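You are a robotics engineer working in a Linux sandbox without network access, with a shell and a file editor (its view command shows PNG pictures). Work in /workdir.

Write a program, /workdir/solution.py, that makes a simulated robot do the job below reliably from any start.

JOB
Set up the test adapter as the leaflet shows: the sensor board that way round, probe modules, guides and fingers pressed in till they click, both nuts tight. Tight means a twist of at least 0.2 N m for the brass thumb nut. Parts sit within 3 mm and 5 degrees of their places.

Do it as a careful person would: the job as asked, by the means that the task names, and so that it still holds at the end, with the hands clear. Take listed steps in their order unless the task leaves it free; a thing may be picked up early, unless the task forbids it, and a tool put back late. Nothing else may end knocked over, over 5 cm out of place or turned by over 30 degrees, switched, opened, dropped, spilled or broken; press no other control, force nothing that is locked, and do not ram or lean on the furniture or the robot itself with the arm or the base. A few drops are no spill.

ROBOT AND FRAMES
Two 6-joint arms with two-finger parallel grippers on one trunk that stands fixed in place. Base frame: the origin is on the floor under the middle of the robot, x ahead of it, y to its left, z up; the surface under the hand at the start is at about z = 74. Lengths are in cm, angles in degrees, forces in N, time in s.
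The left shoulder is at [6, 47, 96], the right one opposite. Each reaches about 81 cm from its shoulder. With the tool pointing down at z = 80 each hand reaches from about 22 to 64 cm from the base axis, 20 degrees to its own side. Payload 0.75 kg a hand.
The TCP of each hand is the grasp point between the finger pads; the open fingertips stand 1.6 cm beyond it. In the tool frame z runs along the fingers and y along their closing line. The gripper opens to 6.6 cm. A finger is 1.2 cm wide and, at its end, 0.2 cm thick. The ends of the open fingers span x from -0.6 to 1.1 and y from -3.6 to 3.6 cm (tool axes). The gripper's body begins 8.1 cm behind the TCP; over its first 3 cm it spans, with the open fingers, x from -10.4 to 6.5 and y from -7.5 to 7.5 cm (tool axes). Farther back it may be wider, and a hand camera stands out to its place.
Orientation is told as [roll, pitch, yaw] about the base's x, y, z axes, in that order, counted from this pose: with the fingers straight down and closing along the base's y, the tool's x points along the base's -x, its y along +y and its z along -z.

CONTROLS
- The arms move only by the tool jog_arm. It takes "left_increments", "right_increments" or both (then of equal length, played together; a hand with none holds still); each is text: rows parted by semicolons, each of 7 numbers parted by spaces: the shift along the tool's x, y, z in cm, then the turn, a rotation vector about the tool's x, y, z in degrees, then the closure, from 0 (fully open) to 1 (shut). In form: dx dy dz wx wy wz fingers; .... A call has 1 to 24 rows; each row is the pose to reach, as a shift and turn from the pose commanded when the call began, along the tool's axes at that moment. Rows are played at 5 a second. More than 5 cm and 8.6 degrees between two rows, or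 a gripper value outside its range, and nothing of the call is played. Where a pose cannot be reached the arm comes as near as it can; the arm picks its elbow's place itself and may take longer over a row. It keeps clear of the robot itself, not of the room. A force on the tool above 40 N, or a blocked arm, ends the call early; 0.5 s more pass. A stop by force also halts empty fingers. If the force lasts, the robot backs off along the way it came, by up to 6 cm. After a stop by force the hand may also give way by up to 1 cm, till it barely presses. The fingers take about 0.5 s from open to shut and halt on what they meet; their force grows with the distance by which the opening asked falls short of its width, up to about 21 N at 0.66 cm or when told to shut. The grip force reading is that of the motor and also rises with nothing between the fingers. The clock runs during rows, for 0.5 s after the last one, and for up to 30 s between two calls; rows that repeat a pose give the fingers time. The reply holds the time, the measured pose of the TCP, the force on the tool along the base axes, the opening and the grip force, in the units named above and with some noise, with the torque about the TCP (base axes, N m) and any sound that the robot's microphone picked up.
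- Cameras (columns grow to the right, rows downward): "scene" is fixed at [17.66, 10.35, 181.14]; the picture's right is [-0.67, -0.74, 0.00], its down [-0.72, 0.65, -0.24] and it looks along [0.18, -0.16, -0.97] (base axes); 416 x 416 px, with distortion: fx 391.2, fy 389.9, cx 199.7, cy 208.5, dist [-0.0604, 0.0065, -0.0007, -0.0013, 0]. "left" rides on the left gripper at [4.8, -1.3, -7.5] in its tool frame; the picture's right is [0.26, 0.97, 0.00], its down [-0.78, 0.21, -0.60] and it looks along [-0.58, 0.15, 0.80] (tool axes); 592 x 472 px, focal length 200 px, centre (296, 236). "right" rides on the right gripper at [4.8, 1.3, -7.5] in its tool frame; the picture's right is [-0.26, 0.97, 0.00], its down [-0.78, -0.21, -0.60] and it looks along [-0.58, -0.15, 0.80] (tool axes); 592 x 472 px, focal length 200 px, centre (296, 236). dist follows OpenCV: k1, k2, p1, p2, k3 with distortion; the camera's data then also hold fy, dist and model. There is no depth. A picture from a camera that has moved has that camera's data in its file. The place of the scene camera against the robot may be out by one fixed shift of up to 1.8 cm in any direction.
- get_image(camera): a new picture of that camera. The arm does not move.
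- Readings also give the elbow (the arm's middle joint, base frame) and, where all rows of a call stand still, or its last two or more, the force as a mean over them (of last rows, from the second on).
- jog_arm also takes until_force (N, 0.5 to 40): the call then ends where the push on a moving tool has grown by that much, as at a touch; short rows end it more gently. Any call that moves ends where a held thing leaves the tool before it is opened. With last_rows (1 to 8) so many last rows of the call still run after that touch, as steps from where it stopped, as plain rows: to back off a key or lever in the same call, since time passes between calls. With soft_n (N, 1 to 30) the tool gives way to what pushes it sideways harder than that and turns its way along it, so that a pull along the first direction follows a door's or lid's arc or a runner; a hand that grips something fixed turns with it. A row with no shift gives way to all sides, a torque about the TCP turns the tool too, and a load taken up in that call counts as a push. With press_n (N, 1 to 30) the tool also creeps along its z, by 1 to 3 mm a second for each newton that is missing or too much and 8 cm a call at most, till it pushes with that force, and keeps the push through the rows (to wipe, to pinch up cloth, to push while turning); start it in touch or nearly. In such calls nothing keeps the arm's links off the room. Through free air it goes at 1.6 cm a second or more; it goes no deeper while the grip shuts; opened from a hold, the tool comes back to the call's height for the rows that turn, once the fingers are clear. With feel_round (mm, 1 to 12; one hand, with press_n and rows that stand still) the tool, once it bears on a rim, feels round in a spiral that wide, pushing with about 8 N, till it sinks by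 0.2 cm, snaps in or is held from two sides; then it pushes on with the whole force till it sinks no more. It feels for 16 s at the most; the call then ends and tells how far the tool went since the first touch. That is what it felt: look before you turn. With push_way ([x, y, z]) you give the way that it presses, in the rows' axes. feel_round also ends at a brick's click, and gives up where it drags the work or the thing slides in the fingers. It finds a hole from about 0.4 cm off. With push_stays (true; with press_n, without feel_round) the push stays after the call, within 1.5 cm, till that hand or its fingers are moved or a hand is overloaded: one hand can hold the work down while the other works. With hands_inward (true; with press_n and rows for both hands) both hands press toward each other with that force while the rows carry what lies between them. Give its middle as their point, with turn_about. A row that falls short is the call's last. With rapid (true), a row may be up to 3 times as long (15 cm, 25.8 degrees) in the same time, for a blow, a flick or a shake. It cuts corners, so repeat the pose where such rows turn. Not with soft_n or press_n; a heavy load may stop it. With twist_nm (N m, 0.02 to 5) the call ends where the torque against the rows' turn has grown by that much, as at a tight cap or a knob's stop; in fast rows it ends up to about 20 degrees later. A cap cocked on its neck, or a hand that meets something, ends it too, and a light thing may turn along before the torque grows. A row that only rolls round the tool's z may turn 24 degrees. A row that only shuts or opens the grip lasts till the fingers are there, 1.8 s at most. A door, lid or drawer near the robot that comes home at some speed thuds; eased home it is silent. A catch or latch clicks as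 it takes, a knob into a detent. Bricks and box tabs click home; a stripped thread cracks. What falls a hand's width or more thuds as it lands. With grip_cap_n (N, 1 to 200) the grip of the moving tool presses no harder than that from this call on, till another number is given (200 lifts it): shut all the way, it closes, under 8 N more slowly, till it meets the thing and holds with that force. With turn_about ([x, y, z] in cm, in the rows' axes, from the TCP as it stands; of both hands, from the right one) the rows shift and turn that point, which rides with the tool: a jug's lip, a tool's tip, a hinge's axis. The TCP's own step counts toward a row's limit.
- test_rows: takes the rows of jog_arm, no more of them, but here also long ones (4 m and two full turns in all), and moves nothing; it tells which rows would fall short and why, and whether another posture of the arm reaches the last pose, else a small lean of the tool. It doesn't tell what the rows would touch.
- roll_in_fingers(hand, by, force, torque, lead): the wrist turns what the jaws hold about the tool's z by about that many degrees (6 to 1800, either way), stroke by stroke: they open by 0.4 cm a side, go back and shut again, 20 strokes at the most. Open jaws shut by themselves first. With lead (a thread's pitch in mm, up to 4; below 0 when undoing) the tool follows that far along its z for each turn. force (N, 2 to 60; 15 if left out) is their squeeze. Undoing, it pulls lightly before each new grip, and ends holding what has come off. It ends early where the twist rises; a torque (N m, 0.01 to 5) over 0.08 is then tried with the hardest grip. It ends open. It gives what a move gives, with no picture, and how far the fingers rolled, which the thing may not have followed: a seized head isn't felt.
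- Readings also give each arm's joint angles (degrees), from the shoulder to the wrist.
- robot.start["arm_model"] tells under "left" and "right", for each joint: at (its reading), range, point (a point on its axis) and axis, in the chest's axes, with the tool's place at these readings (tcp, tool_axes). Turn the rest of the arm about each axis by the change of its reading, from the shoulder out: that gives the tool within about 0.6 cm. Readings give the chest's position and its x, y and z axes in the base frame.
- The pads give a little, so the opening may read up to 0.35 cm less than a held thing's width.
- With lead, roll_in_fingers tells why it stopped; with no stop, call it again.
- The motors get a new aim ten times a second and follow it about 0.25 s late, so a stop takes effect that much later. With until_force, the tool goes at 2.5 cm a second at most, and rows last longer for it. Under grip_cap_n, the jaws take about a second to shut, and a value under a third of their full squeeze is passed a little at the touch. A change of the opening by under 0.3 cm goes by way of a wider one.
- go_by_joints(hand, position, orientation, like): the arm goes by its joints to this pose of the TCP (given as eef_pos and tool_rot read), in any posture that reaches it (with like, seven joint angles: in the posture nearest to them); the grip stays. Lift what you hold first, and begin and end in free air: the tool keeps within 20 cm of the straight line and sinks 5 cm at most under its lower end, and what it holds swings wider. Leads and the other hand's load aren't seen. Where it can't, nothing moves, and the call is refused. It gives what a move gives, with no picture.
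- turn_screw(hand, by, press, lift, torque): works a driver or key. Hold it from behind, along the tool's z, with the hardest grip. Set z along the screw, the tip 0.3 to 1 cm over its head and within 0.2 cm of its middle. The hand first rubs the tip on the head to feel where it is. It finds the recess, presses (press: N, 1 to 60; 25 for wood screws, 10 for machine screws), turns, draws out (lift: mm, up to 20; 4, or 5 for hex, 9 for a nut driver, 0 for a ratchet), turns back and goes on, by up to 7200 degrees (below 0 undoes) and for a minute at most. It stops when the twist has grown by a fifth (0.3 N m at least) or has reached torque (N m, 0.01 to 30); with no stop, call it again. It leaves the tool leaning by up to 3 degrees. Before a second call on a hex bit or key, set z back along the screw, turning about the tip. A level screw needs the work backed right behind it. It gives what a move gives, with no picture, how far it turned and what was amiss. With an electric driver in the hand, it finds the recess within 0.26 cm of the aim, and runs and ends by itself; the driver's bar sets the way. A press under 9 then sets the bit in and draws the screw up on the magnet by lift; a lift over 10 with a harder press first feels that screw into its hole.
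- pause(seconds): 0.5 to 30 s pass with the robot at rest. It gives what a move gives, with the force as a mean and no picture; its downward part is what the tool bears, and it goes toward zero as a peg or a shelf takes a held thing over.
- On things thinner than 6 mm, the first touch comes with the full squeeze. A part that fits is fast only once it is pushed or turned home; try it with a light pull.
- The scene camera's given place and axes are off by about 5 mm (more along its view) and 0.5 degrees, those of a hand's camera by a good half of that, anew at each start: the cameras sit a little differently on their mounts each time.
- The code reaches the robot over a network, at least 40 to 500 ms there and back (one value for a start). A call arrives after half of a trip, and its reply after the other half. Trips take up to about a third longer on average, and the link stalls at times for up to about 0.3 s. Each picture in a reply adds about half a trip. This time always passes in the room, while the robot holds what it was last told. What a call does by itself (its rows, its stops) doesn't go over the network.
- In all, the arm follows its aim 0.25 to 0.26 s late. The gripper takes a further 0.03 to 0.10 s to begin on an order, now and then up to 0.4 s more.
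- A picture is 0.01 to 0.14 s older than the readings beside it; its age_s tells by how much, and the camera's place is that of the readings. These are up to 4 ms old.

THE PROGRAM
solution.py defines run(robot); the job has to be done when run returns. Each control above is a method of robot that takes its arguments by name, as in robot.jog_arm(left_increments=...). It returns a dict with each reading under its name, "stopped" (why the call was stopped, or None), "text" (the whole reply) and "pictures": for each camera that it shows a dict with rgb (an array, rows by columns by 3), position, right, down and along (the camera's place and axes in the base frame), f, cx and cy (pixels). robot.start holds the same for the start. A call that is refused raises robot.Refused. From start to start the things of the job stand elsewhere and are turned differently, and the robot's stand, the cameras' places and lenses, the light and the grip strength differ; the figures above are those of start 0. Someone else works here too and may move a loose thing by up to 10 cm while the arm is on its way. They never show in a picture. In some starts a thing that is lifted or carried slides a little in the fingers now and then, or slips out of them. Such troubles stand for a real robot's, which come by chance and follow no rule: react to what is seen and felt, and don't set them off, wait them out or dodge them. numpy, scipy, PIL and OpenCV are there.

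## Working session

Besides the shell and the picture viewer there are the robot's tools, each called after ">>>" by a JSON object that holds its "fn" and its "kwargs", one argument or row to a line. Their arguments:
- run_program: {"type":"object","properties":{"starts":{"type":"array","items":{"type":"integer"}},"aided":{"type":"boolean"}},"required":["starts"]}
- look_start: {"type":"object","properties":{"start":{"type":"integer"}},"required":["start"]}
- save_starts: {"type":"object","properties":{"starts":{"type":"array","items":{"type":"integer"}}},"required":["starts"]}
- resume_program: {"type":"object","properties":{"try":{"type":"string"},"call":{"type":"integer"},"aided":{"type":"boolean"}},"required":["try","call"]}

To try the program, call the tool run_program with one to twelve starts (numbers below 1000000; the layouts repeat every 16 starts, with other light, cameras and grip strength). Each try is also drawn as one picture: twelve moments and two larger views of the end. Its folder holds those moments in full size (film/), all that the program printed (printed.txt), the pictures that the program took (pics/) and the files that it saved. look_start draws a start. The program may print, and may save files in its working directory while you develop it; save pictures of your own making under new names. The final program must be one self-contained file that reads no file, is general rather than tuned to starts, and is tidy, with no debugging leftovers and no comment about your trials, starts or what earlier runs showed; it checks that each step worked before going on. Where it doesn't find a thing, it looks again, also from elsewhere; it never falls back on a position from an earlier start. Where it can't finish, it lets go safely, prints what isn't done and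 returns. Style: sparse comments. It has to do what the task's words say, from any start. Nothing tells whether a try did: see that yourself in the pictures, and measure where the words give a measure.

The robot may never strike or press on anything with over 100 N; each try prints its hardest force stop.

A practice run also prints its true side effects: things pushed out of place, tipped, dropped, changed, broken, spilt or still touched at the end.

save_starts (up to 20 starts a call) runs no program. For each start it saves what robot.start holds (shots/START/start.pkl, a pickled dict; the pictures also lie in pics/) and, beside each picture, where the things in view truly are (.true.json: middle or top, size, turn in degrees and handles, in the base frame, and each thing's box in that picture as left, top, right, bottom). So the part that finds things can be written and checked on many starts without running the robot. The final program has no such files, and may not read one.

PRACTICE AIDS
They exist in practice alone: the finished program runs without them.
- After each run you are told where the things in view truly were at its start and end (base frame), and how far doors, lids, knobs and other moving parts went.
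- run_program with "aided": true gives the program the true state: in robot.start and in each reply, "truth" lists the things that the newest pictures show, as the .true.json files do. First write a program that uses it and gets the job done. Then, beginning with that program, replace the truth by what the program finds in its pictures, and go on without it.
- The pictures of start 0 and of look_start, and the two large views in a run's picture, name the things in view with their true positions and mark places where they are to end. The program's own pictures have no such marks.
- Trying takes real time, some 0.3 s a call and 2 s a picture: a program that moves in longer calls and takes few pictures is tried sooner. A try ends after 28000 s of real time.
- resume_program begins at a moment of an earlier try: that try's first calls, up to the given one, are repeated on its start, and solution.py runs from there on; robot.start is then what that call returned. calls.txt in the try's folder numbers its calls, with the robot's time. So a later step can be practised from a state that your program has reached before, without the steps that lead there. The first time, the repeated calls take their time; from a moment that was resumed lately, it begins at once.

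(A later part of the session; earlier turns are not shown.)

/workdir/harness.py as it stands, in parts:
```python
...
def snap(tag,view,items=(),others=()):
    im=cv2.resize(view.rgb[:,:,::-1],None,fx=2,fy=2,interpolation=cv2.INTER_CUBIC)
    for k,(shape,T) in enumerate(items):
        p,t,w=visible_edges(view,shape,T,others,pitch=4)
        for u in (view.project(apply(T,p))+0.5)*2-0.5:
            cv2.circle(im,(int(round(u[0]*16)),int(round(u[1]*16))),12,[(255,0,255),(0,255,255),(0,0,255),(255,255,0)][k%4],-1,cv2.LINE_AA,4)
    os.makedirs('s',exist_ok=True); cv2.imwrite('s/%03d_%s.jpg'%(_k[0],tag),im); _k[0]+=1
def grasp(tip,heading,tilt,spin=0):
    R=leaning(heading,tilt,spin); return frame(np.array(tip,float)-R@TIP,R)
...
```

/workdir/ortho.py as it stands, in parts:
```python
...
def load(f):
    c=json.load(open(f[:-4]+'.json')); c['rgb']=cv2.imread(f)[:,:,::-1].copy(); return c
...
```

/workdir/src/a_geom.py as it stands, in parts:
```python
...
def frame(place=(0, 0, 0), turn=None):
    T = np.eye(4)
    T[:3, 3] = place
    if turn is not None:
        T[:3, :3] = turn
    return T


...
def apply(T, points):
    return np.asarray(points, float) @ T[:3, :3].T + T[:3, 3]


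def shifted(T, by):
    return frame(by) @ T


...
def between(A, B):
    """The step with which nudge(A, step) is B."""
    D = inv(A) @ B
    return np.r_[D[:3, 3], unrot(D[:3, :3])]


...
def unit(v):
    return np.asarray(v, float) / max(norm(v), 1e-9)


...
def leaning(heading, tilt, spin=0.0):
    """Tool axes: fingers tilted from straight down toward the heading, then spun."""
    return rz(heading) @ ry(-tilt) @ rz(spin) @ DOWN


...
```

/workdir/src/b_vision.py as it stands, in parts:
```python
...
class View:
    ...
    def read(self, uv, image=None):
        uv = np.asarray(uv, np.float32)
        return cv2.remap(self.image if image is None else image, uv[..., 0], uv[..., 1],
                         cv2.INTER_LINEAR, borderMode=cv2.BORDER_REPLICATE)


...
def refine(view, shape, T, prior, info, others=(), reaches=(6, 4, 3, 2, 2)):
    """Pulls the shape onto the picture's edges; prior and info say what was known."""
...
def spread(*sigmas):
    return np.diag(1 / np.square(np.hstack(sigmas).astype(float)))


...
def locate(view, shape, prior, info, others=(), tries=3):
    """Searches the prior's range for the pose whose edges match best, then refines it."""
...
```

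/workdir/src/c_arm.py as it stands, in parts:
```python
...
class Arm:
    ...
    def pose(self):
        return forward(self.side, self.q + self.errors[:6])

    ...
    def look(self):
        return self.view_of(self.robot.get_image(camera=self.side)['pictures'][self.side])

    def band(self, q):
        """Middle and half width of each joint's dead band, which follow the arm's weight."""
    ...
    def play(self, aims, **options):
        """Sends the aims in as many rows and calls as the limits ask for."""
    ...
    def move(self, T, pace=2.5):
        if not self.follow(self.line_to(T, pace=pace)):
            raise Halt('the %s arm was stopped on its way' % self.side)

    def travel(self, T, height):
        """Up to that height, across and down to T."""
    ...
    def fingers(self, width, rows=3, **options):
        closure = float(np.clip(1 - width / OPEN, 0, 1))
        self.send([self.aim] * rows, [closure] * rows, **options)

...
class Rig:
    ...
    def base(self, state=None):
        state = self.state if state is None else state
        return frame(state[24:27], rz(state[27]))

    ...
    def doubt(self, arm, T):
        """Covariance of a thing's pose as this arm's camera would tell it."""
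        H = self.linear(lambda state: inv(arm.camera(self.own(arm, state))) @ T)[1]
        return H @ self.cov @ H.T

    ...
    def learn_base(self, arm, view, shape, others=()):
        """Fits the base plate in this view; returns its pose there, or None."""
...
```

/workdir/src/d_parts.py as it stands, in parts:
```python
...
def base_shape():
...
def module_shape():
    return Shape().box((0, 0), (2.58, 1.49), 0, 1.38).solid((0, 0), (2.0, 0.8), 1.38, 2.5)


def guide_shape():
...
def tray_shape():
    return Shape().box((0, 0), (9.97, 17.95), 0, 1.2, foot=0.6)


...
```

```bash
cd /workdir; cat $(ls -d runs/*/ | tail -1)out.txt | tr -s ' '
```

```text
j4 0.15 [-0.02 0.01 -0.03 0.06 0.06 -0.04] -6.5
j4 0.30 [-0.01 -0.03 0.04 -0.07 0.07 0.02] -0.1
j4 0.45 [-0.04 -0.06 0.27 -0.17 0.01 0.08] 10.6
j4 0.60 [-0.04 -0.06 0.29 -0.17 0.01 0.08] 9.7
j4 0.75 [-0.03 -0.07 0.31 -0.35 -0. 0.13] 7.6
j4 0.90 [-0.03 -0.08 0.33 -0.35 -0. 0.14] 7.8
j4 1.05 [-0.02 -0.03 0.15 -0.05 1.12 0.06] -9.9
j4 1.20 [-0.03 -0.05 0.16 -0.04 1.12 0.06] -6.2
j4 1.35 [-0.02 -0.1 0.24 -0.05 1.1 0.07] 8.8
j4 1.50 [-0.03 -0.1 0.24 -0.17 1.09 0.06] 7.4
j4 1.35 [-0.01 -0.09 0.18 -0.18 1.39 0.06] -4.3
j4 1.20 [-0.01 -0.1 0.16 -0.18 1.44 0.11] -5.1
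j4 1.05 [ 0. -0.1 0.16 -0.18 1.17 -0.03] 0.9
j4 0.90 [-0.02 -0.06 -0.07 -0.14 1.18 -0.05] -10.3
j4 0.75 [-0.01 -0.06 -0.08 0.06 0.72 -0.25] -1.3
j4 0.60 [-0.01 -0.06 -0.08 0.06 0.72 -0.25] -1.5
j4 0.45 [ 0.01 -0.08 -0.03 -0.29 0.69 0.21] 0.0
j4 0.30 [-0. -0.1 0.02 -0.05 0.25 -0. ] 10.3
j4 0.15 [-0. -0.1 0.04 -0.05 0.26 0. ] 8.8
j4 0.00 [-0. -0.07 -0.02 0.02 0.26 -0.12] -6.0
j3 0.20 [-0. -0.11 0.02 0.05 0.18 -0.13] 0.6
j3 0.40 [-0. -0.11 0.02 0.05 0.18 -0.13] -0.6
j3 0.60 [-0. -0.08 -0.04 0.07 0.19 -0.06] -1.7
j3 0.80 [ 0.01 -0.14 0.06 0.64 0. 0.01] 10.6
j3 1.00 [ 0.01 -0.13 0.06 0.64 -0.03 -0.04] 6.4
j3 1.20 [ 0.01 -0.15 0.1 0.65 -0.06 0.11] 6.0
j3 1.40 [ 0.01 -0.16 0.39 1.11 -0.42 0.19] 10.4
j3 1.60 [ 0.01 -0.18 0.48 1.12 -0.55 0.24] 9.8
j3 1.80 [ 0.01 -0.19 0.44 1.31 -0.36 0.36] -5.0
j3 2.00 [ 0.02 -0.18 0.39 1.31 -0.29 0.41] -5.5
j3 1.80 [ 0.02 -0.21 0.45 1.31 -0.35 0.36] 0.7
j3 1.60 [ 0.02 -0.19 0.41 1.36 -0.34 0.22] -0.0
j3 1.40 [ 0.01 -0.21 0.41 1.4 -0.33 0.19] 1.1
j3 1.20 [ 0. -0.24 0.56 1.23 -0.45 0.23] 11.9
j3 1.00 [-0. -0.18 0.04 1.17 0.13 0.01] -5.9
j3 0.80 [-0.01 -0.19 0.05 1.17 0.13 0.01] -0.7
j3 0.60 [-0.01 -0.26 0.85 0.23 -0.76 0.26] 10.5
j3 0.40 [-0.01 -0.22 0.77 0.23 -0.72 0.25] -1.2
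j3 0.20 [ 0. -0.22 0.71 0.25 -0.25 0.24] -7.0
j3 0.00 [-0.02 -0.21 0.43 0.2 -0.16 0.11] -7.5
j2 0.20 [-0.02 -0.24 0.45 0.17 -0.18 0.06] 5.5
j2 0.40 [-0.03 -0.26 0.54 -0.05 -0.17 0.2 ] 6.6
j2 0.60 [-0.01 -0.25 0.56 -0.19 -0.17 0.39] 7.2
j2 0.80 [ 0. -0.29 1.14 -0.27 -0.34 0.25] 3.7
j2 1.00 [ 0. -0.29 1.16 -0.27 -0.34 0.26] 8.3
j2 1.20 [-0.02 -0.3 1.81 -0.14 -0.57 0.13] -6.1
j2 1.40 [-0.02 -0.3 1.8 -0.16 -0.39 0.08] -4.7
j2 1.60 [ 0.01 -0.3 1.8 -0.2 -0.37 0.04] 0.5
j2 1.80 [ 0. -0.31 1.83 0.05 0.06 -0.2 ] -12.4
j2 2.00 [-0. -0.32 1.83 0.08 0.06 -0.23] -3.6
j2 1.80 [ 0.01 -0.27 1.59 0.09 0.17 -0.21] -13.1
j2 1.60 [-0.01 -0.26 1.63 -0.27 -0.06 0.18] 3.8
j2 1.40 [-0.01 -0.25 1.61 -0.27 -0.07 0.18] -5.1
j2 1.20 [ 0.01 -0.24 1.14 -0.28 0.24 0.09] -12.0
j2 1.00 [ 0.01 -0.27 1.1 -0.23 0.18 0.06] 2.5
j2 0.80 [-0. -0.17 0.7 -0.09 0.22 0.03] -13.0
j2 0.60 [ 0. -0.13 -0.19 0.11 0.68 -0.19] -14.2
j2 0.40 [-0. -0.16 -0.12 0.02 0.53 -0.21] 3.0
j2 0.20 [ 0.01 -0.19 -0.05 0.03 0.22 -0.07] 0.0
j2 0.00 [ 0.01 -0.16 -0.07 0.02 0.22 -0.07] -0.4
j0 0.08 [-0. -0.13 -0.17 0.08 0.23 -0.09] -12.4
j0 0.16 [-0. -0.19 0.65 -0.36 -0.64 0.24] 11.4
j0 0.24 [ 0.04 -0.19 0.64 -0.36 -0.62 0.27] 5.4
j0 0.32 [ 0.22 -0.19 0.63 -0.4 -0.64 0.42] 3.2
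j0 0.40 [ 0.22 -0.2 0.64 -0.4 -0.63 0.42] 3.5
j0 0.48 [ 0.34 -0.2 0.61 -0.42 -0.59 0.46] -1.4
j0 0.56 [ 0.33 -0.22 0.61 0.03 -0.45 -0.1 ] -5.5
j0 0.64 [ 0.34 -0.22 0.59 0.04 -0.44 -0.1 ] -3.2
j0 0.56 [ 0.35 -0.2 0.53 0.04 -0.41 -0.11] -4.3
j0 0.48 [ 0.35 -0.21 0.5 0.04 -0.36 -0.12] -5.2
j0 0.40 [ 0.35 -0.27 0.74 -0.33 -0.63 0.26] 10.4
j0 0.32 [ 0.35 -0.27 0.76 -0.36 -0.63 0.29] 10.5
j0 0.24 [ 0.36 -0.3 0.82 -0.37 -0.66 0.3 ] 10.0
j0 0.16 [ 0.3 -0.27 0.75 -0.31 -0.65 0.06] -4.6
j0 0.08 [ 0.26 -0.25 0.55 -0.25 -0.52 0.22] -1.2
j0 0.00 [ 0.2 -0.26 0.56 -0.21 -0.53 0.17] 0.8
```

```bash
cd /workdir
cat > expbase.py <<'E'
class W: pass
spot=lambda k: ((k//4-.5)*5.8,(1.5-k%4)*4.8,1.2)
def lookbase(w,a,others=(),tag='base'):
    v=a.look(); T=w.rig.learn_base(a,v,base_shape(),list(others)+w.placed); say(tag,None if T is None else between(w.rig.base(),T)); return v,(w.rig.base() if T is None else T)
def pickmod(w,k,G,M=None,wide=None):
        A,rig,tray=w.A,w.rig,w.tray; M=M or module_shape()
        wide=wide or 2.6*abs(G[0,1])+1.5*abs(G[1,1])
        A.fingers(wide+1.6,1)
        A.travel(shifted(tray@frame(spot(k))@G,(0,0,4)),88)
        sh=tray_shape()
        for j in w.have: sh.add(module_shape() if j<6 else guide_shape(),spot(j))
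        v=A.look(); f=locate(v,sh,tray,np.linalg.inv(rig.doubt(A,tray)+np.diag(np.square([.3,.3,.1,.2,.2,.6])))); say('tray %.2f'%f.share,between(tray,f.pose)); tray=f.pose
        part=tray@frame(spot(k))
        A.move(part@G); say('move',gap(A.pose,part@G),A.q)
        v=A.look(); f=refine(v,sh,tray,tray,spread([.1]*3,[.3]*3),reaches=(3,2,2)); say('tray %.2f'%f.share,between(tray,f.pose)); w.tray=tray=f.pose; snap('pre',v,[(sh,tray)]); part=tray@frame(spot(k))
        A.fingers(0,4); say('grip',A.width,A.reply['right_gripper_force'],gap(A.pose,part@G))
        H=inv(A.pose)@part; w.have.remove(k)
        A.move(shifted(A.pose,(0,0,4)))
        return H
def held(A,H,M,tag,sig=(.1,3)):
    v=A.look(); T=A.pose@H; f=refine(v,M,T,T,spread([sig[0]]*3,[sig[1]]*3),reaches=(4,3,2,2)); say(tag,'%.2f %d'%(f.share,f.count),between(T,f.pose),A.width); snap(tag,v,[(M,f.pose)]); return inv(A.pose)@f.pose
E
cat > solution.py <<'E'
for _n in ('harness','expbase','exp'): exec(compile(open('/workdir/%s.py'%_n).read(),'/workdir/%s.py'%_n,'exec'))
E
cat > exp.py <<'E'
def run(robot):
    robot=Spy(robot); w=load(robot,'011_start0','calib'); A=w.A; M=module_shape()
    H=pickmod(w,4,grasp((0.2,0,0.9),0,40)); held(A,H,M,'lifted')
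    seat=w.rig.base()@frame((0,-.95,0))
    A.travel(shifted(seat@inv(H),(0,0,2.4)),88)
    v,T=lookbase(w,A,[(M,A.pose@H)]); seat=T@frame((0,-.95,0)); held(A,H,M,'hover'); goal=seat@inv(H)
    def st(): 
        P=A.pose@H; e=apply(inv(seat),apply(P,(0,0,-.7))); return '[%5.2f %5.2f %5.2f] Fz%4.1f'%(e[0],e[1],e[2]+.7,A.reply['right_ft_force'][2])
    for off in [(0,0)]*3+[(x,0) for x in (-.1,-.2,-.3,.1,.2,.3)]+[(0,y) for y in (-.1,-.2,-.3,.1,.2,.3)]+[(0,0)]*2:
        A.move(shifted(goal,(*off,2.2)))
        A.move(shifted(goal,(*off,.3)),pace=.8); s1=st()
        d=A.load(-3*UP,seat[:3,3]); A.play([A.aim+d/3,A.aim+2*d/3,A.aim+d]); s2=st()
        say(off,s1,s2,'turn',between(seat,A.pose@H)[3:])
        A.play([A.q+A.band(A.q)[0]]); A.lean[:]=0
    A.move(shifted(goal,(0,0,2.2))); held(A,H,M,'after')
E
```

```text
(no output)
```

>>> {"fn": "resume_program", "kwargs": {
  "try": "011_start0",
  "call": 17
}}

```text
start 0: the program ran to its end; ended at 143 s after 83 calls; force stops 0; side effects: ta probe2 is still touched; picture: runs/015_start0/film.png
truly, at the start (base frame, cm): white board carrier middle [38.7, 26.1, 75.8], turned -106.0 degrees; green sensor board middle [47.1, 23.7, 76.0], turned -106.0 degrees; brown bridge bar middle [54.7, 21.5, 75.7], turned -106.0 degrees; short black sleeve middle [43.7, -11.7, 74.9], turned -129.0 degrees; tall silver sleeve middle [43.5, -0.1, 75.5], turned -101.0 degrees; short black sleeve middle [50.0, 2.5, 74.9], turned -61.0 degrees; tall silver sleeve middle [39.8, -7.6, 75.5], turned -73.0 degrees; red probe module middle [46.1, -18.8, 76.1], turned -107.0 degrees; blue probe module middle [43.3, -28.0, 76.1], turned -107.0 degrees; yellow probe module middle [51.6, -20.5, 76.1], turned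 -107.0 degrees; yellow probe module middle [50.2, -25.1, 76.1], turned -107.0 degrees; red probe module middle [44.7, -23.4, 76.1], turned -107.0 degrees; blue probe module middle [41.9, -32.6, 76.1], turned -107.0 degrees; black board guide middle [48.9, -29.7, 75.7], turned -107.0 degrees; brass thumb nut middle [62.6, -40.3, 74.7], turned -94.0 degrees; black board guide middle [47.5, -34.3, 75.7], turned -107.0 degrees
truly, at the end (base frame, cm): white board carrier middle [38.7, 26.1, 75.8], turned -106.0 degrees; green sensor board middle [47.1, 23.7, 76.0], turned -106.0 degrees; brown bridge bar middle [54.7, 21.5, 75.7], turned -106.0 degrees; short black sleeve middle [43.7, -11.7, 74.9], turned -129.0 degrees; tall silver sleeve middle [43.5, -0.1, 75.5], turned -101.0 degrees; short black sleeve middle [50.0, 2.5, 74.9], turned -61.0 degrees; tall silver sleeve middle [39.8, -7.6, 75.5], turned -73.0 degrees; red probe module middle [46.1, -18.8, 76.1], turned -107.0 degrees; blue probe module middle [43.3, -28.0, 76.1], turned -107.0 degrees; yellow probe module middle [58.5, -5.2, 79.1], turned -90.0 degrees; yellow probe module middle [50.3, -25.1, 76.1], turned -107.0 degrees; red probe module middle [44.7, -23.4, 76.1], turned -107.0 degrees; blue probe module middle [41.9, -32.6, 76.1], turned -107.0 degrees; black board guide middle [48.9, -29.7, 75.7], turned -107.0 degrees; brass thumb nut middle [62.6, -40.3, 74.7], turned -94.0 degrees; black board guide middle [47.5, -34.3, 75.7], turned -107.0 degrees
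```

```bash
cd /workdir; cat $(ls -d runs/*/ | tail -1)out.txt | tr -s ' '
```

```text
tray 0.71 [ 0.03 -0.07 -0.03 -0. 0.23 0.19]
move [ 0. -0. -0.06 0.1 0.07 -0.11] [ 42.71 41.9 94.21 -63.6 41. 102.79]
tray 0.60 [-0.03 0.02 0.02 -0.01 0.03 -0.02]
grip 1.39 20.9 [-0.07 -0. -0.04 0.05 0.08 -0.1 ]
lifted 0.64 18 [ 0.02 -0.02 0.05 -0.73 1.1 -0.78] 1.39
base [ 0.05 0.01 0.02 -0.04 0.02 -0.04]
hover 0.76 22 [ 0.04 -0.02 0.03 -1.16 1.06 -0.9 ] 1.39
(0, 0) [ 0.02 -0.02 0.59] Fz 6.6 [ 0.05 -0.04 0.56] Fz12.5 turn [ 0.32 0.39 -0.31]
(0, 0) [ 0.02 -0.02 0.58] Fz 7.6 [ 0.04 -0.03 0.58] Fz11.7 turn [ 0.3 0.5 -0.5]
(0, 0) [-0.05 -0.06 0.54] Fz 8.2 [-0.07 -0.08 0.37] Fz11.0 turn [ 0.19 0.32 -0.25]
(-0.1, 0) [-0.02 -0.06 0.56] Fz 8.1 [-0.01 -0.06 0.55] Fz10.4 turn [ 0.35 0.33 -0.52]
(-0.2, 0) [ 0.00 -0.03 0.61] Fz 5.5 [-0.01 -0.05 0.56] Fz 9.3 turn [ 0.57 0.05 -0.47]
(-0.3, 0) [-0.21 -0.05 0.58] Fz 6.5 [-0.20 -0.09 0.45] Fz 8.5 turn [ 0.54 0.16 -0.41]
(0.1, 0) [ 0.16 0.31 0.73] Fz 4.9 [ 0.19 0.29 0.69] Fz11.2 turn [ 0.97 -0.17 -0.35]
(0.2, 0) [ 0.30 0.11 0.69] Fz 7.4 [ 0.37 0.12 0.67] Fz 9.8 turn [ 0.53 0.03 -0.36]
(0.3, 0) [ 0.33 -0.08 0.69] Fz 6.4 [ 0.39 -0.04 0.68] Fz11.8 turn [ 0.38 -0.04 -0.13]
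(0, -0.1) [-0.06 -0.06 0.61] Fz 5.6 [-0.05 -0.07 0.55] Fz10.4 turn [ 0.25 0.03 -0.24]
(0, -0.2) [ 0.05 -0.06 0.61] Fz 7.4 [ 0.02 -0.07 0.59] Fz10.4 turn [ 0.36 0.13 -0.22]
(0, -0.3) [-0.22 -0.07 0.60] Fz 7.1 [-0.16 -0.08 0.46] Fz 9.4 turn [ 0.44 0.35 -0.28]
(0, 0.1) [ 0.07 0.11 0.66] Fz 8.0 [ 0.08 0.12 0.65] Fz12.1 turn [ 0.38 0.41 -0.46]
(0, 0.2) [-0.02 -0.05 0.55] Fz 9.3 [-0.03 -0.06 0.53] Fz13.3 turn [-0.37 0.25 -0.3 ]
(0, 0.3) [ 0.03 -0.00 0.60] Fz10.3 [ 0.04 -0.02 0.58] Fz14.7 turn [-0.27 0.3 -0.4 ]
(0, 0) [-0.01 -0.01 0.60] Fz 9.2 [-0.00 -0.02 0.56] Fz13.9 turn [ 0.15 0.11 -0.12]
(0, 0) [ 0.02 0.01 0.59] Fz 9.9 [ 0.02 0.02 0.56] Fz11.7 turn [ 0.27 0.26 -0.2 ]
after 0.76 22 [ 0.03 -0.04 0.03 -1.25 0.36 -0.79] 1.4
```

```bash
cd /workdir; cat > exp.py <<'E'
def run(robot):
    robot=Spy(robot); w=load(robot,'011_start0','calib'); A=w.A; M=module_shape()
    H=pickmod(w,4,grasp((0.0,0,0.9),0,40)); held(A,H,M,'lifted')
    seat=w.rig.base()@frame((0,-.95,0))
    A.travel(shifted(seat@inv(H),(0,0,2.4)),88)
    v,T=lookbase(w,A,[(M,A.pose@H)]); seat=T@frame((0,-.95,0)); held(A,H,M,'hover'); goal=seat@inv(H)
    u=unit(np.r_[A.pose[:2,3]-SHOULDER[:2],0])
    def st(): 
        P=A.pose@H; e=apply(inv(seat),apply(P,(0,0,-.7))); return '[%5.2f %5.2f %5.2f]%4.1f'%(e[0],e[1],e[2]+.7,A.reply['right_ft_force'][2])
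    def bear(F,n=3):
        m,h=A.band(A.q); d=A.load(F,seat[:3,3]); aim=A.q+m+d+h*[0,.6,.5,0,0,0]
        A.play([A.aim+(aim-A.aim)*k/n for k in range(1,n+1)]); return st()
    for off in [(0,0),(.1,0),(.1,.1),(-.2,0),(-.25,-.2),(0,-.2),(-.1,.15),(.2,0),(-.4,-.1),(0,0)]:
        A.move(shifted(goal,(*off,2.2)))
        A.move(shifted(goal,(*off,.45)),pace=.8); s=[st()]
        for r in (0,-2,2,-3.5):
            s.append(bear(-4*UP+r*u))
        say(off,*s)
        if 'snap' in A.reply['text']: break
        if off==(0,0) and robot.n>40: break
        A.play([A.q+A.band(A.q)[0]]); A.lean[:]=0
    for F in np.arange(5,18,1.5):
        say(F,bear(-F*UP,2),between(seat,A.pose@H)[3:])
        if 'snap' in A.reply['text']: break
    held(A,H,M,'after')
    A.play([A.q+A.band(A.q)[0]]); A.lean[:]=0
    A.fingers(2.4,3); A.move(shifted(A.pose,(0,0,1.5)-2*A.pose[:3,2])); snap('end',A.look(),[(M,seat)])
E
```

```text
(no output)
```

>>> {"fn": "resume_program", "kwargs": {
  "try": "011_start0",
  "call": 17
}}

```text
start 0: the program ran to its end; ended at 155 s after 96 calls; force stops 0; side effects: none; picture: runs/016_start0/film.png
truly, at the start (base frame, cm): white board carrier middle [38.7, 26.1, 75.8], turned -106.0 degrees; green sensor board middle [47.1, 23.7, 76.0], turned -106.0 degrees; brown bridge bar middle [54.7, 21.5, 75.7], turned -106.0 degrees; short black sleeve middle [43.7, -11.7, 74.9], turned -129.0 degrees; tall silver sleeve middle [43.5, -0.1, 75.5], turned -101.0 degrees; short black sleeve middle [50.0, 2.5, 74.9], turned -61.0 degrees; tall silver sleeve middle [39.8, -7.6, 75.5], turned -73.0 degrees; red probe module middle [46.1, -18.8, 76.1], turned -107.0 degrees; blue probe module middle [43.3, -28.0, 76.1], turned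 -107.0 degrees; yellow probe module middle [51.6, -20.5, 76.1], turned -107.0 degrees; yellow probe module middle [50.2, -25.1, 76.1], turned -107.0 degrees; red probe module middle [44.7, -23.4, 76.1], turned -107.0 degrees; blue probe module middle [41.9, -32.6, 76.1], turned -107.0 degrees; black board guide middle [48.9, -29.7, 75.7], turned -107.0 degrees; brass thumb nut middle [62.6, -40.3, 74.7], turned -94.0 degrees; black board guide middle [47.5, -34.3, 75.7], turned -107.0 degrees
truly, at the end (base frame, cm): white board carrier middle [38.7, 26.1, 75.8], turned -106.0 degrees; green sensor board middle [47.1, 23.7, 76.0], turned -106.0 degrees; brown bridge bar middle [54.7, 21.5, 75.7], turned -106.0 degrees; short black sleeve middle [43.7, -11.7, 74.9], turned -129.0 degrees; tall silver sleeve middle [43.5, -0.1, 75.5], turned -101.0 degrees; short black sleeve middle [50.0, 2.5, 74.9], turned -61.0 degrees; tall silver sleeve middle [39.8, -7.6, 75.5], turned -73.0 degrees; yellow probe module middle [58.2, -5.5, 77.6], turned -91.0 degrees; red probe module middle [44.7, -23.4, 76.1], turned -107.0 degrees; brass thumb nut middle [62.6, -40.3, 74.7], turned -94.0 degrees; black board guide middle [47.5, -34.2, 75.7], turned -107.0 degrees; brass thumb nut middle [70.1, -35.4, 74.7], turned -105.0 degrees; white pressure finger middle [64.0, -22.1, 77.1], turned -105.0 degrees; white pressure finger middle [62.8, -26.5, 77.1], turned -105.0 degrees; orange pressure finger middle [61.6, -30.8, 77.8], turned -105.0 degrees; finger stand middle [62.8, -26.5, 76.1], turned -105.0 degrees
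```

```bash
cd /workdir; cat $(ls -d runs/*/ | tail -1)out.txt | tr -s ' '
```

```text
tray 0.71 [ 0.03 -0.04 -0.03 -0. 0.22 0.2 ]
move [-0.09 -0.12 -0.16 -0.16 0.27 -0.14] [ 42.96 41.76 94.31 -63.82 40.97 103.29]
tray 0.60 [-0.03 -0. 0.03 -0.06 0.05 -0.08]
grip 1.4 20.6 [-0.15 -0.1 -0.14 -0.26 0.4 -0.2 ]
lifted 0.70 19 [ 0.02 0.07 0.06 -0.82 1.56 -1.15] 1.4
base [ 0.05 0.02 0.03 -0.03 0.01 -0.03]
hover 0.76 20 [ 0. 0.09 0.01 -1.19 0.94 -1.18] 1.39
(0, 0) [ 0.03 -0.13 0.69] 7.3 [-0.01 -0.18 0.65] 7.7 [-0.18 -0.22 0.51] 4.6 [-0.17 -0.19 0.47] 6.0 [-0.28 -0.25 0.42] 7.0
(0.1, 0) [ 0.11 -0.20 0.67] 8.5 [ 0.09 -0.22 0.67] 8.3 [-0.26 -0.22 0.46] 7.3 [-0.28 -0.19 0.45] 8.7 [-0.46 -0.25 0.33] 6.4
(0.1, 0.1) [ 0.26 -0.09 0.61] 6.1 [ 0.31 -0.21 0.54] 7.8 [ 0.05 -0.20 0.41] 8.7 [-0.06 -0.17 0.37] 9.5 [-0.46 -0.24 0.14] 8.9
(-0.2, 0) [-0.17 -0.06 0.54] 6.3 [-0.36 -0.19 0.12] 5.5 [-0.41 -0.23 0.14] 9.1 [-0.45 -0.20 0.11] 8.2 [-0.67 -0.26 0.13] 8.2
(-0.25, -0.2) [-0.32 -0.23 0.46] 2.6 [-0.52 -0.23 0.14] 8.1 [-0.63 -0.25 0.12] 8.6 [-0.68 -0.20 0.13] 7.3 [-0.78 -0.20 0.14] 6.3
(0, -0.2) [-0.12 -0.22 0.44] 2.9 [-0.28 -0.27 0.13] 4.6 [-0.44 -0.27 0.11] 7.8 [-0.50 -0.22 0.10] 8.2 [-0.72 -0.23 0.12] 8.9
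(-0.1, 0.15) [-0.14 0.26 0.61] 3.9 [-0.15 0.25 0.57] 9.6 [-0.27 0.20 0.58]10.2 [-0.29 0.24 0.57] 8.0 [-0.46 0.11 0.55] 7.4
(0.2, 0) [ 0.29 -0.10 0.52] 4.8 [ 0.21 -0.19 0.28] 5.7 [-0.11 -0.22 0.22] 7.5 [-0.24 -0.16 0.14] 8.0 [-0.43 -0.22 0.15] 9.1
(-0.4, -0.1) [-0.64 -0.20 0.19] 3.3 [-0.71 -0.21 0.13] 8.0 [-0.77 -0.22 0.13] 8.0 [-0.81 -0.17 0.11] 8.8 [-0.85 -0.22 0.15] 7.4
(0, 0) [ 0.04 0.12 0.60] 3.6 [ 0.01 0.08 0.54] 9.6 [-0.10 -0.05 0.51]10.2 [-0.25 -0.17 0.13] 7.4 [-0.43 -0.23 0.14] 9.2
5.0 [-0.53 -0.20 0.12]10.1 [ 3.65 4.48 -3.22]
6.5 [-0.58 -0.17 0.12]11.0 [ 4.79 5.52 -3.78]
8.0 [-0.69 -0.18 0.14]13.0 [ 6.05 6.85 -4.62]
9.5 [-0.81 -0.14 0.17]10.4 [ 7.79 8.36 -5.23]
11.0 [-0.94 -0.13 0.15]11.8 [ 9.38 9.92 -6.01]
12.5 [-1.04 -0.09 0.17]11.7 [10.92 11.82 -6.48]
14.0 [-1.13 -0.05 0.17]14.0 [12.11 13.28 -6.85]
15.5 [-1.24 -0.06 0.19]15.3 [13.55 15.06 -7.45]
17.0 [-1.40 -0.04 0.17]15.9 [14.63 16.66 -7.81]
after 0.41 12 [-0. 0.07 -0.01 -1.37 0.68 -0.73] 1.51
```

```bash
cd /workdir
cat > exp.py <<'E'
def run(robot):
    robot=Spy(robot); w=load(robot,'011_start0','calib'); A=w.A; D=[]
    A.fingers(0,3)
    for (x,y),head,tilt in (((-2.5,-2),42,35),((-2.5,-3),0,38)):
        tip=apply(w.rig.base(),(x,y,0)); R=leaning(head,tilt); low=np.array([.72,0,1.7]); P=frame(tip-R@low,R)
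        A.travel(shifted(P,(0,0,2)),88); A.move(shifted(P,(0,0,-.1)),pace=.8); a0=A.aim.copy(); q0=A.q.copy()
        u=unit(np.r_[tip[:2]-SHOULDER[:2],0]); t=np.cross(UP,u); L={k:A.load(v,tip) for k,v in dict(z=-UP,u=u,t=t).items()}
        for f in [(0,0,0),(4,0,0),(8,0,0),(12,0,0),(16,0,0),(20,0,0),(20,3,0),(20,6,0),(20,0,0),(20,-3,0),(20,-6,0),(20,0,0),(20,0,2),(20,0,4),(20,0,0),(20,0,-2),(20,0,-4),(20,0,0),(16,0,0),(12,0,0),(8,0,0),(4,0,0),(0,0,0)]:
            aim=a0+f[0]*L['z']+f[1]*L['u']+f[2]*L['t']
            A.play([A.aim+(aim-A.aim)*k/3 for k in (1,2,3,3,3)])
            F=np.array(A.reply.get('right_mean force')); D.append((f,A.aim.copy(),A.q.copy(),A.errors.copy(),F,A.reply['right_moment'],tip))
            say(f,'tip',apply(A.pose,low)-tip,'dq',A.q-q0,'e',A.aim-A.q,'F',np.array([F@u,F@t,F[2]]))
        A.move(shifted(P,(0,0,3)))
    pickle.dump(D,open('k.pkl','wb'))
E
```

```text
(no output)
```

>>> {"fn": "resume_program", "kwargs": {
  "try": "011_start0",
  "call": 17
}}

```text
start 0: the program ran to its end; ended at 131 s after 55 calls; force stops 0; side effects: none; picture: runs/017_start0/film.png
truly, at the start (base frame, cm): white board carrier middle [38.7, 26.1, 75.8], turned -106.0 degrees; green sensor board middle [47.1, 23.7, 76.0], turned -106.0 degrees; brown bridge bar middle [54.7, 21.5, 75.7], turned -106.0 degrees; short black sleeve middle [43.7, -11.7, 74.9], turned -129.0 degrees; tall silver sleeve middle [43.5, -0.1, 75.5], turned -101.0 degrees; short black sleeve middle [50.0, 2.5, 74.9], turned -61.0 degrees; tall silver sleeve middle [39.8, -7.6, 75.5], turned -73.0 degrees; red probe module middle [46.1, -18.8, 76.1], turned -107.0 degrees; blue probe module middle [43.3, -28.0, 76.1], turned -107.0 degrees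; yellow probe module middle [51.6, -20.5, 76.1], turned -107.0 degrees; yellow probe module middle [50.2, -25.1, 76.1], turned -107.0 degrees; red probe module middle [44.7, -23.4, 76.1], turned -107.0 degrees; blue probe module middle [41.9, -32.6, 76.1], turned -107.0 degrees; black board guide middle [48.9, -29.7, 75.7], turned -107.0 degrees; brass thumb nut middle [62.6, -40.3, 74.7], turned -94.0 degrees; black board guide middle [47.5, -34.3, 75.7], turned -107.0 degrees
truly, at the end (base frame, cm): white board carrier middle [38.7, 26.1, 75.8], turned -106.0 degrees; green sensor board middle [47.1, 23.7, 76.0], turned -106.0 degrees; brown bridge bar middle [54.7, 21.5, 75.7], turned -106.0 degrees; short black sleeve middle [43.7, -11.7, 74.9], turned -129.0 degrees; tall silver sleeve middle [43.5, -0.1, 75.5], turned -101.0 degrees; short black sleeve middle [50.0, 2.5, 74.9], turned -61.0 degrees; tall silver sleeve middle [39.8, -7.6, 75.5], turned -73.0 degrees; blue probe module middle [43.3, -28.0, 76.1], turned -107.0 degrees; yellow probe module middle [51.6, -20.5, 76.1], turned -107.0 degrees; yellow probe module middle [50.2, -25.1, 76.1], turned -107.0 degrees; blue probe module middle [41.9, -32.6, 76.1], turned -107.0 degrees; black board guide middle [48.9, -29.7, 75.7], turned -107.0 degrees; brass thumb nut middle [62.6, -40.3, 74.7], turned -94.0 degrees; black board guide middle [47.5, -34.3, 75.7], turned -107.0 degrees; brass thumb nut middle [70.1, -35.4, 74.7], turned -105.0 degrees; white pressure finger middle [64.0, -22.1, 77.1], turned -105.0 degrees
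```

```bash
cd /workdir; cat $(ls -d runs/*/ | tail -1)out.txt | tr -s ' '
```

```text
(0, 0, 0) tip [0.09 0.08 0.18] dq [ 0.01 0.06 -0.07 -0.03 -0.09 0.03] e [ 0.07 -0.12 -0.87 0.47 -0.02 -0.56] F [-12.5 -0.07 7.22]
(4, 0, 0) tip [0.08 0.07 0.18] dq [-0.03 0.08 -0.15 0.17 0.05 -0.42] e [ 0.1 0.42 -0.42 0.13 0.56 -0.11] F [-6.53 -0.43 9.01]
(8, 0, 0) tip [0.09 0.05 0.19] dq [-0.09 0.07 -0.16 0.55 0.12 -0.81] e [ 0.17 1. -0.02 -0.38 1.23 0.28] F [-0.94 0.09 12.38]
(12, 0, 0) tip [0.08 0.04 0.2 ] dq [-0.07 0.17 -0.56 0.26 0.76 -0.66] e [ 0.15 1.46 0.76 -0.23 1.32 0.14] F [ 2.05 -0.26 15.18]
(16, 0, 0) tip [0.08 0.03 0.21] dq [-0.03 0.18 -0.64 -0.09 0.94 -0.4 ] e [ 0.11 2.01 1.22 -0.02 1.87 -0.13] F [ 7.68 -0.31 18.1 ]
(20, 0, 0) tip [0.07 0.01 0.22] dq [-0.11 0.23 -0.87 0.28 1.38 -1.07] e [ 0.18 2.53 1.83 -0.53 2.16 0.55] F [ 7.49 -0.08 20.74]
(20, 3, 0) tip [0.07 0.03 0.21] dq [-0.05 0.3 -1.03 -0.05 1.54 -0.72] e [ 0.12 2.33 1.74 -0.11 1.14 0.18] F [ 0.38 -0.6 21.23]
(20, 6, 0) tip [0.09 0.04 0.19] dq [-0.02 0.32 -0.99 -0.22 1.36 -0.62] e [0.09 2.18 1.44 0.13 0.47 0.08] F [ 2.59 -0.52 24.06]
(20, 0, 0) tip [0.07 0.01 0.22] dq [-0.04 0.27 -0.99 -0.24 1.54 -0.38] e [ 0.11 2.49 1.95 -0. 2. -0.14] F [ 8.22 -0.38 21.76]
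(20, -3, 0) tip [ 0.05 -0.02 0.22] dq [-0.05 0.24 -1.01 -0.21 1.71 -0.42] e [ 0.12 2.65 2.23 -0.11 2.67 -0.1 ] F [15.56 -0.53 21.36]
(20, -6, 0) tip [-0.06 -0.11 0.23] dq [-0.1 0.19 -1.17 -0.03 2.48 -0.67] e [ 0.17 2.82 2.64 -0.37 2.75 0.16] F [15.98 -0.22 23.49]
(20, 0, 0) tip [-0.07 -0.1 0.21] dq [-0.11 0.24 -1.27 0.08 2.63 -0.84] e [ 0.18 2.51 2.23 -0.32 0.91 0.31] F [ 7.98 -0.45 25.61]
(20, 0, 2) tip [-0.07 -0.14 0.2 ] dq [-0.15 0.14 -0.94 0.23 2.23 -0.41] e [ 1.97 2.62 1.9 0.65 1.35 -0.02] F [ 7.18 -4.09 27.06]
(20, 0, 4) tip [-0.09 -0.17 0.2 ] dq [-0.3 0.1 -0.89 1.16 2.29 -1.01] e [3.85 2.65 1.85 0.84 1.35 0.68] F [-1.62 -7.66 26.2 ]
(20, 0, 0) tip [-0.09 -0.12 0.2 ] dq [-0.11 0.13 -0.95 0.09 2.24 -0.41] e [ 0.18 2.62 1.91 -0.33 1.29 -0.11] F [ 5.43 -0.22 26.93]
(20, 0, -2) tip [-0.06 -0.08 0.19] dq [ 0. 0.19 -1.04 -0.51 2.21 -0.22] e [-1.66 2.56 2. -0.85 1.27 -0.4 ] F [ 6.74 3.45 26.3 ]
(20, 0, -4) tip [-0.08 -0.06 0.2 ] dq [ 0.19 0.2 -1.08 -1.52 2.23 -0.22] e [-3.59 2.55 2.04 -0.97 1.2 -0.49] F [ 2.46 7.1 26.71]
(20, 0, 0) tip [-0.06 -0.11 0.18] dq [ 0.04 0.14 -0.86 -0.87 1.98 -0.49] e [ 0.03 2.61 1.82 0.62 1.56 -0.03] F [10.7 -0.64 27.61]
(16, 0, 0) tip [-0.07 -0.09 0.17] dq [-0.12 0.19 -0.97 0.31 2.14 -1.31] e [ 0.19 2. 1.55 -0.42 0.66 0.78] F [-2.11 -0.21 22.69]
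(12, 0, 0) tip [-0.07 -0.09 0.16] dq [-0.02 0.13 -0.74 -0.26 1.75 -0.35] e [ 0.1 1.5 0.94 0.29 0.32 -0.17] F [-0.58 0.07 22.14]
(8, 0, 0) tip [-0.07 -0.07 0.15] dq [-0.09 0.13 -0.67 0.28 1.58 -0.72] e [ 0.17 0.94 0.48 -0.12 -0.24 0.19] F [-6.4 -0.44 19.11]
(4, 0, 0) tip [-0.03 -0.04 0.15] dq [-0.06 0.11 -0.48 0.16 1.11 -0.49] e [ 0.14 0.39 -0.09 0.14 -0.5 -0.03] F [-7.72 -0.12 16.84]
(0, 0, 0) tip [0.08 0.12 0.17] dq [-0.04 0.26 -0.65 0.36 0.68 -0.46] e [ 0.11 -0.33 -0.3 0.08 -0.79 -0.06] F [-12.45 -0.17 6.95]
(0, 0, 0) tip [0.05 0.19 0.19] dq [ 0.01 0.05 -0.08 -0.03 0.01 0.01] e [-0.04 -0.41 -0.19 -0.34 -0.71 0.38] F [-13.99 -1.76 7.84]
(4, 0, 0) tip [0.08 0.19 0.2 ] dq [-0.17 -0.03 -0.07 0.64 -0.22 0.2 ] e [ 0.14 0.22 0.16 0.93 -0.25 0.21] F [-4.99 -0.64 13.14]
(8, 0, 0) tip [0.08 0.16 0.22] dq [-0.46 -0.18 -0.16 2.08 -0.29 0.38] e [0.43 0.92 0.61 1.43 0.04 0.06] F [ 1.38 -1.06 15.13]
(12, 0, 0) tip [0.1 0.12 0.22] dq [-0.84 -0.31 -0.26 3.74 -0.45 0.23] e [0.81 1.6 1.07 1.7 0.43 0.22] F [ 5.79 -1.25 19.4 ]
(16, 0, 0) tip [0.11 0.09 0.21] dq [-1.1 -0.4 -0.33 4.92 -0.54 0.4 ] e [1.07 2.25 1.49 2.46 0.75 0.08] F [ 5.03 -2.58 24.19]
(20, 0, 0) tip [0.12 0.07 0.22] dq [-1.44 -0.45 -0.63 6.63 -0.45 0.2 ] e [1.41 2.84 2.14 2.68 0.89 0.3 ] F [ 3.87 -3.29 30.42]
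(20, 3, 0) tip [0.11 0.09 0.2 ] dq [-1.52 -0.46 -0.61 7.01 -0.6 0.2 ] e [1.49 2.73 1.9 1.28 0.24 0.37] F [ 7.55 -1.05 30.72]
(20, 6, 0) tip [0.13 0.11 0.19] dq [-1.36 -0.43 -0.46 6.14 -0.71 0.61] e [ 1.33 2.57 1.51 1.12 -0.44 0.03] F [-4.62 -1.79 30.07]
(20, 0, 0) tip [0.12 0.07 0.22] dq [-1.4 -0.47 -0.5 6.31 -0.57 0.43] e [1.37 2.87 2.01 3.01 1.01 0.07] F [ 7.06 -2.83 31. ]
(20, -3, 0) tip [0.11 0.05 0.23] dq [-1.61 -0.46 -0.81 7.52 -0.31 0.51] e [ 1.58 2.98 2.56 2.82 1.54 -0.08] F [10.97 -4. 29.29]
(20, -6, 0) tip [0.09 0.03 0.25] dq [-1.8 -0.52 -0.97 8.57 -0.14 0.78] e [ 1.77 3.17 2.95 2.79 2.16 -0.42] F [19.76 -4.29 27. ]
(20, 0, 0) tip [0.05 0.05 0.24] dq [-1.6 -0.51 -0.79 7.73 -0.18 0.87] e [ 1.57 2.91 2.31 1.59 0.61 -0.37] F [11.28 -2.65 27.28]
(20, 0, 2) tip [0.05 0.02 0.23] dq [-1.65 -0.54 -0.77 7.91 -0.17 0.69] e [ 3.34 2.92 2.26 2.68 0.21 -0.1 ] F [-0.54 -7.8 30.75]
(20, 0, 4) tip [ 0.06 -0.02 0.21] dq [-1.82 -0.61 -0.69 8.51 -0.36 0.3 ] e [ 5.23 2.98 2.16 3.36 -0.01 0.37] F [ 2.49 -10.83 33.69]
(20, 0, 0) tip [0.06 0.02 0.24] dq [-1.67 -0.69 -0.4 7.69 -0.6 0.73] e [ 1.64 3.08 1.92 1.62 1.04 -0.23] F [15.83 -1.77 27.35]
(20, 0, -2) tip [0.06 0.08 0.25] dq [-1.47 -0.57 -0.5 6.98 -0.47 1. ] e [-0.28 2.98 2.04 1.05 1.31 -0.58] F [ 2.6 -1.33 24.93]
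(20, 0, -4) tip [0.05 0.11 0.24] dq [-1.24 -0.5 -0.4 5.88 -0.46 0.99] e [-2.23 2.92 1.96 0.88 1.7 -0.65] F [10.6 4.79 24.26]
(20, 0, 0) tip [0.05 0.04 0.23] dq [-1.39 -0.57 -0.39 6.51 -0.44 0.71] e [ 1.36 2.96 1.91 2.81 0.88 -0.21] F [10.24 -2.68 27.48]
(16, 0, 0) tip [0.05 0.07 0.21] dq [-1.28 -0.46 -0.49 6.13 -0.34 0.82] e [ 1.26 2.31 1.65 1.25 0.55 -0.34] F [ 2.8 -2.61 23.16]
(12, 0, 0) tip [0.04 0.1 0.22] dq [-0.94 -0.32 -0.47 4.61 -0.14 0.4 ] e [0.91 1.61 1.28 0.83 0.12 0.05] F [-1.26 -1.61 21.62]
(8, 0, 0) tip [0.04 0.13 0.2 ] dq [-0.56 -0.14 -0.45 2.94 0.05 0.18] e [ 0.53 0.88 0.89 0.57 -0.29 0.26] F [-4.39 -1.02 16.97]
(4, 0, 0) tip [0.04 0.15 0.18] dq [-0.33 -0.03 -0.35 1.8 0.08 -0.13] e [ 0.3 0.22 0.43 -0.24 -0.55 0.54] F [-8.65 -0.77 13.05]
(0, 0, 0) tip [0.16 0.25 0.24] dq [-0.07 -0. 0.03 -0.22 -0.49 0.25] e [ 0.04 -0.36 -0.3 -0.15 -0.21 0.14] F [0.65 0.1 3.41]
```

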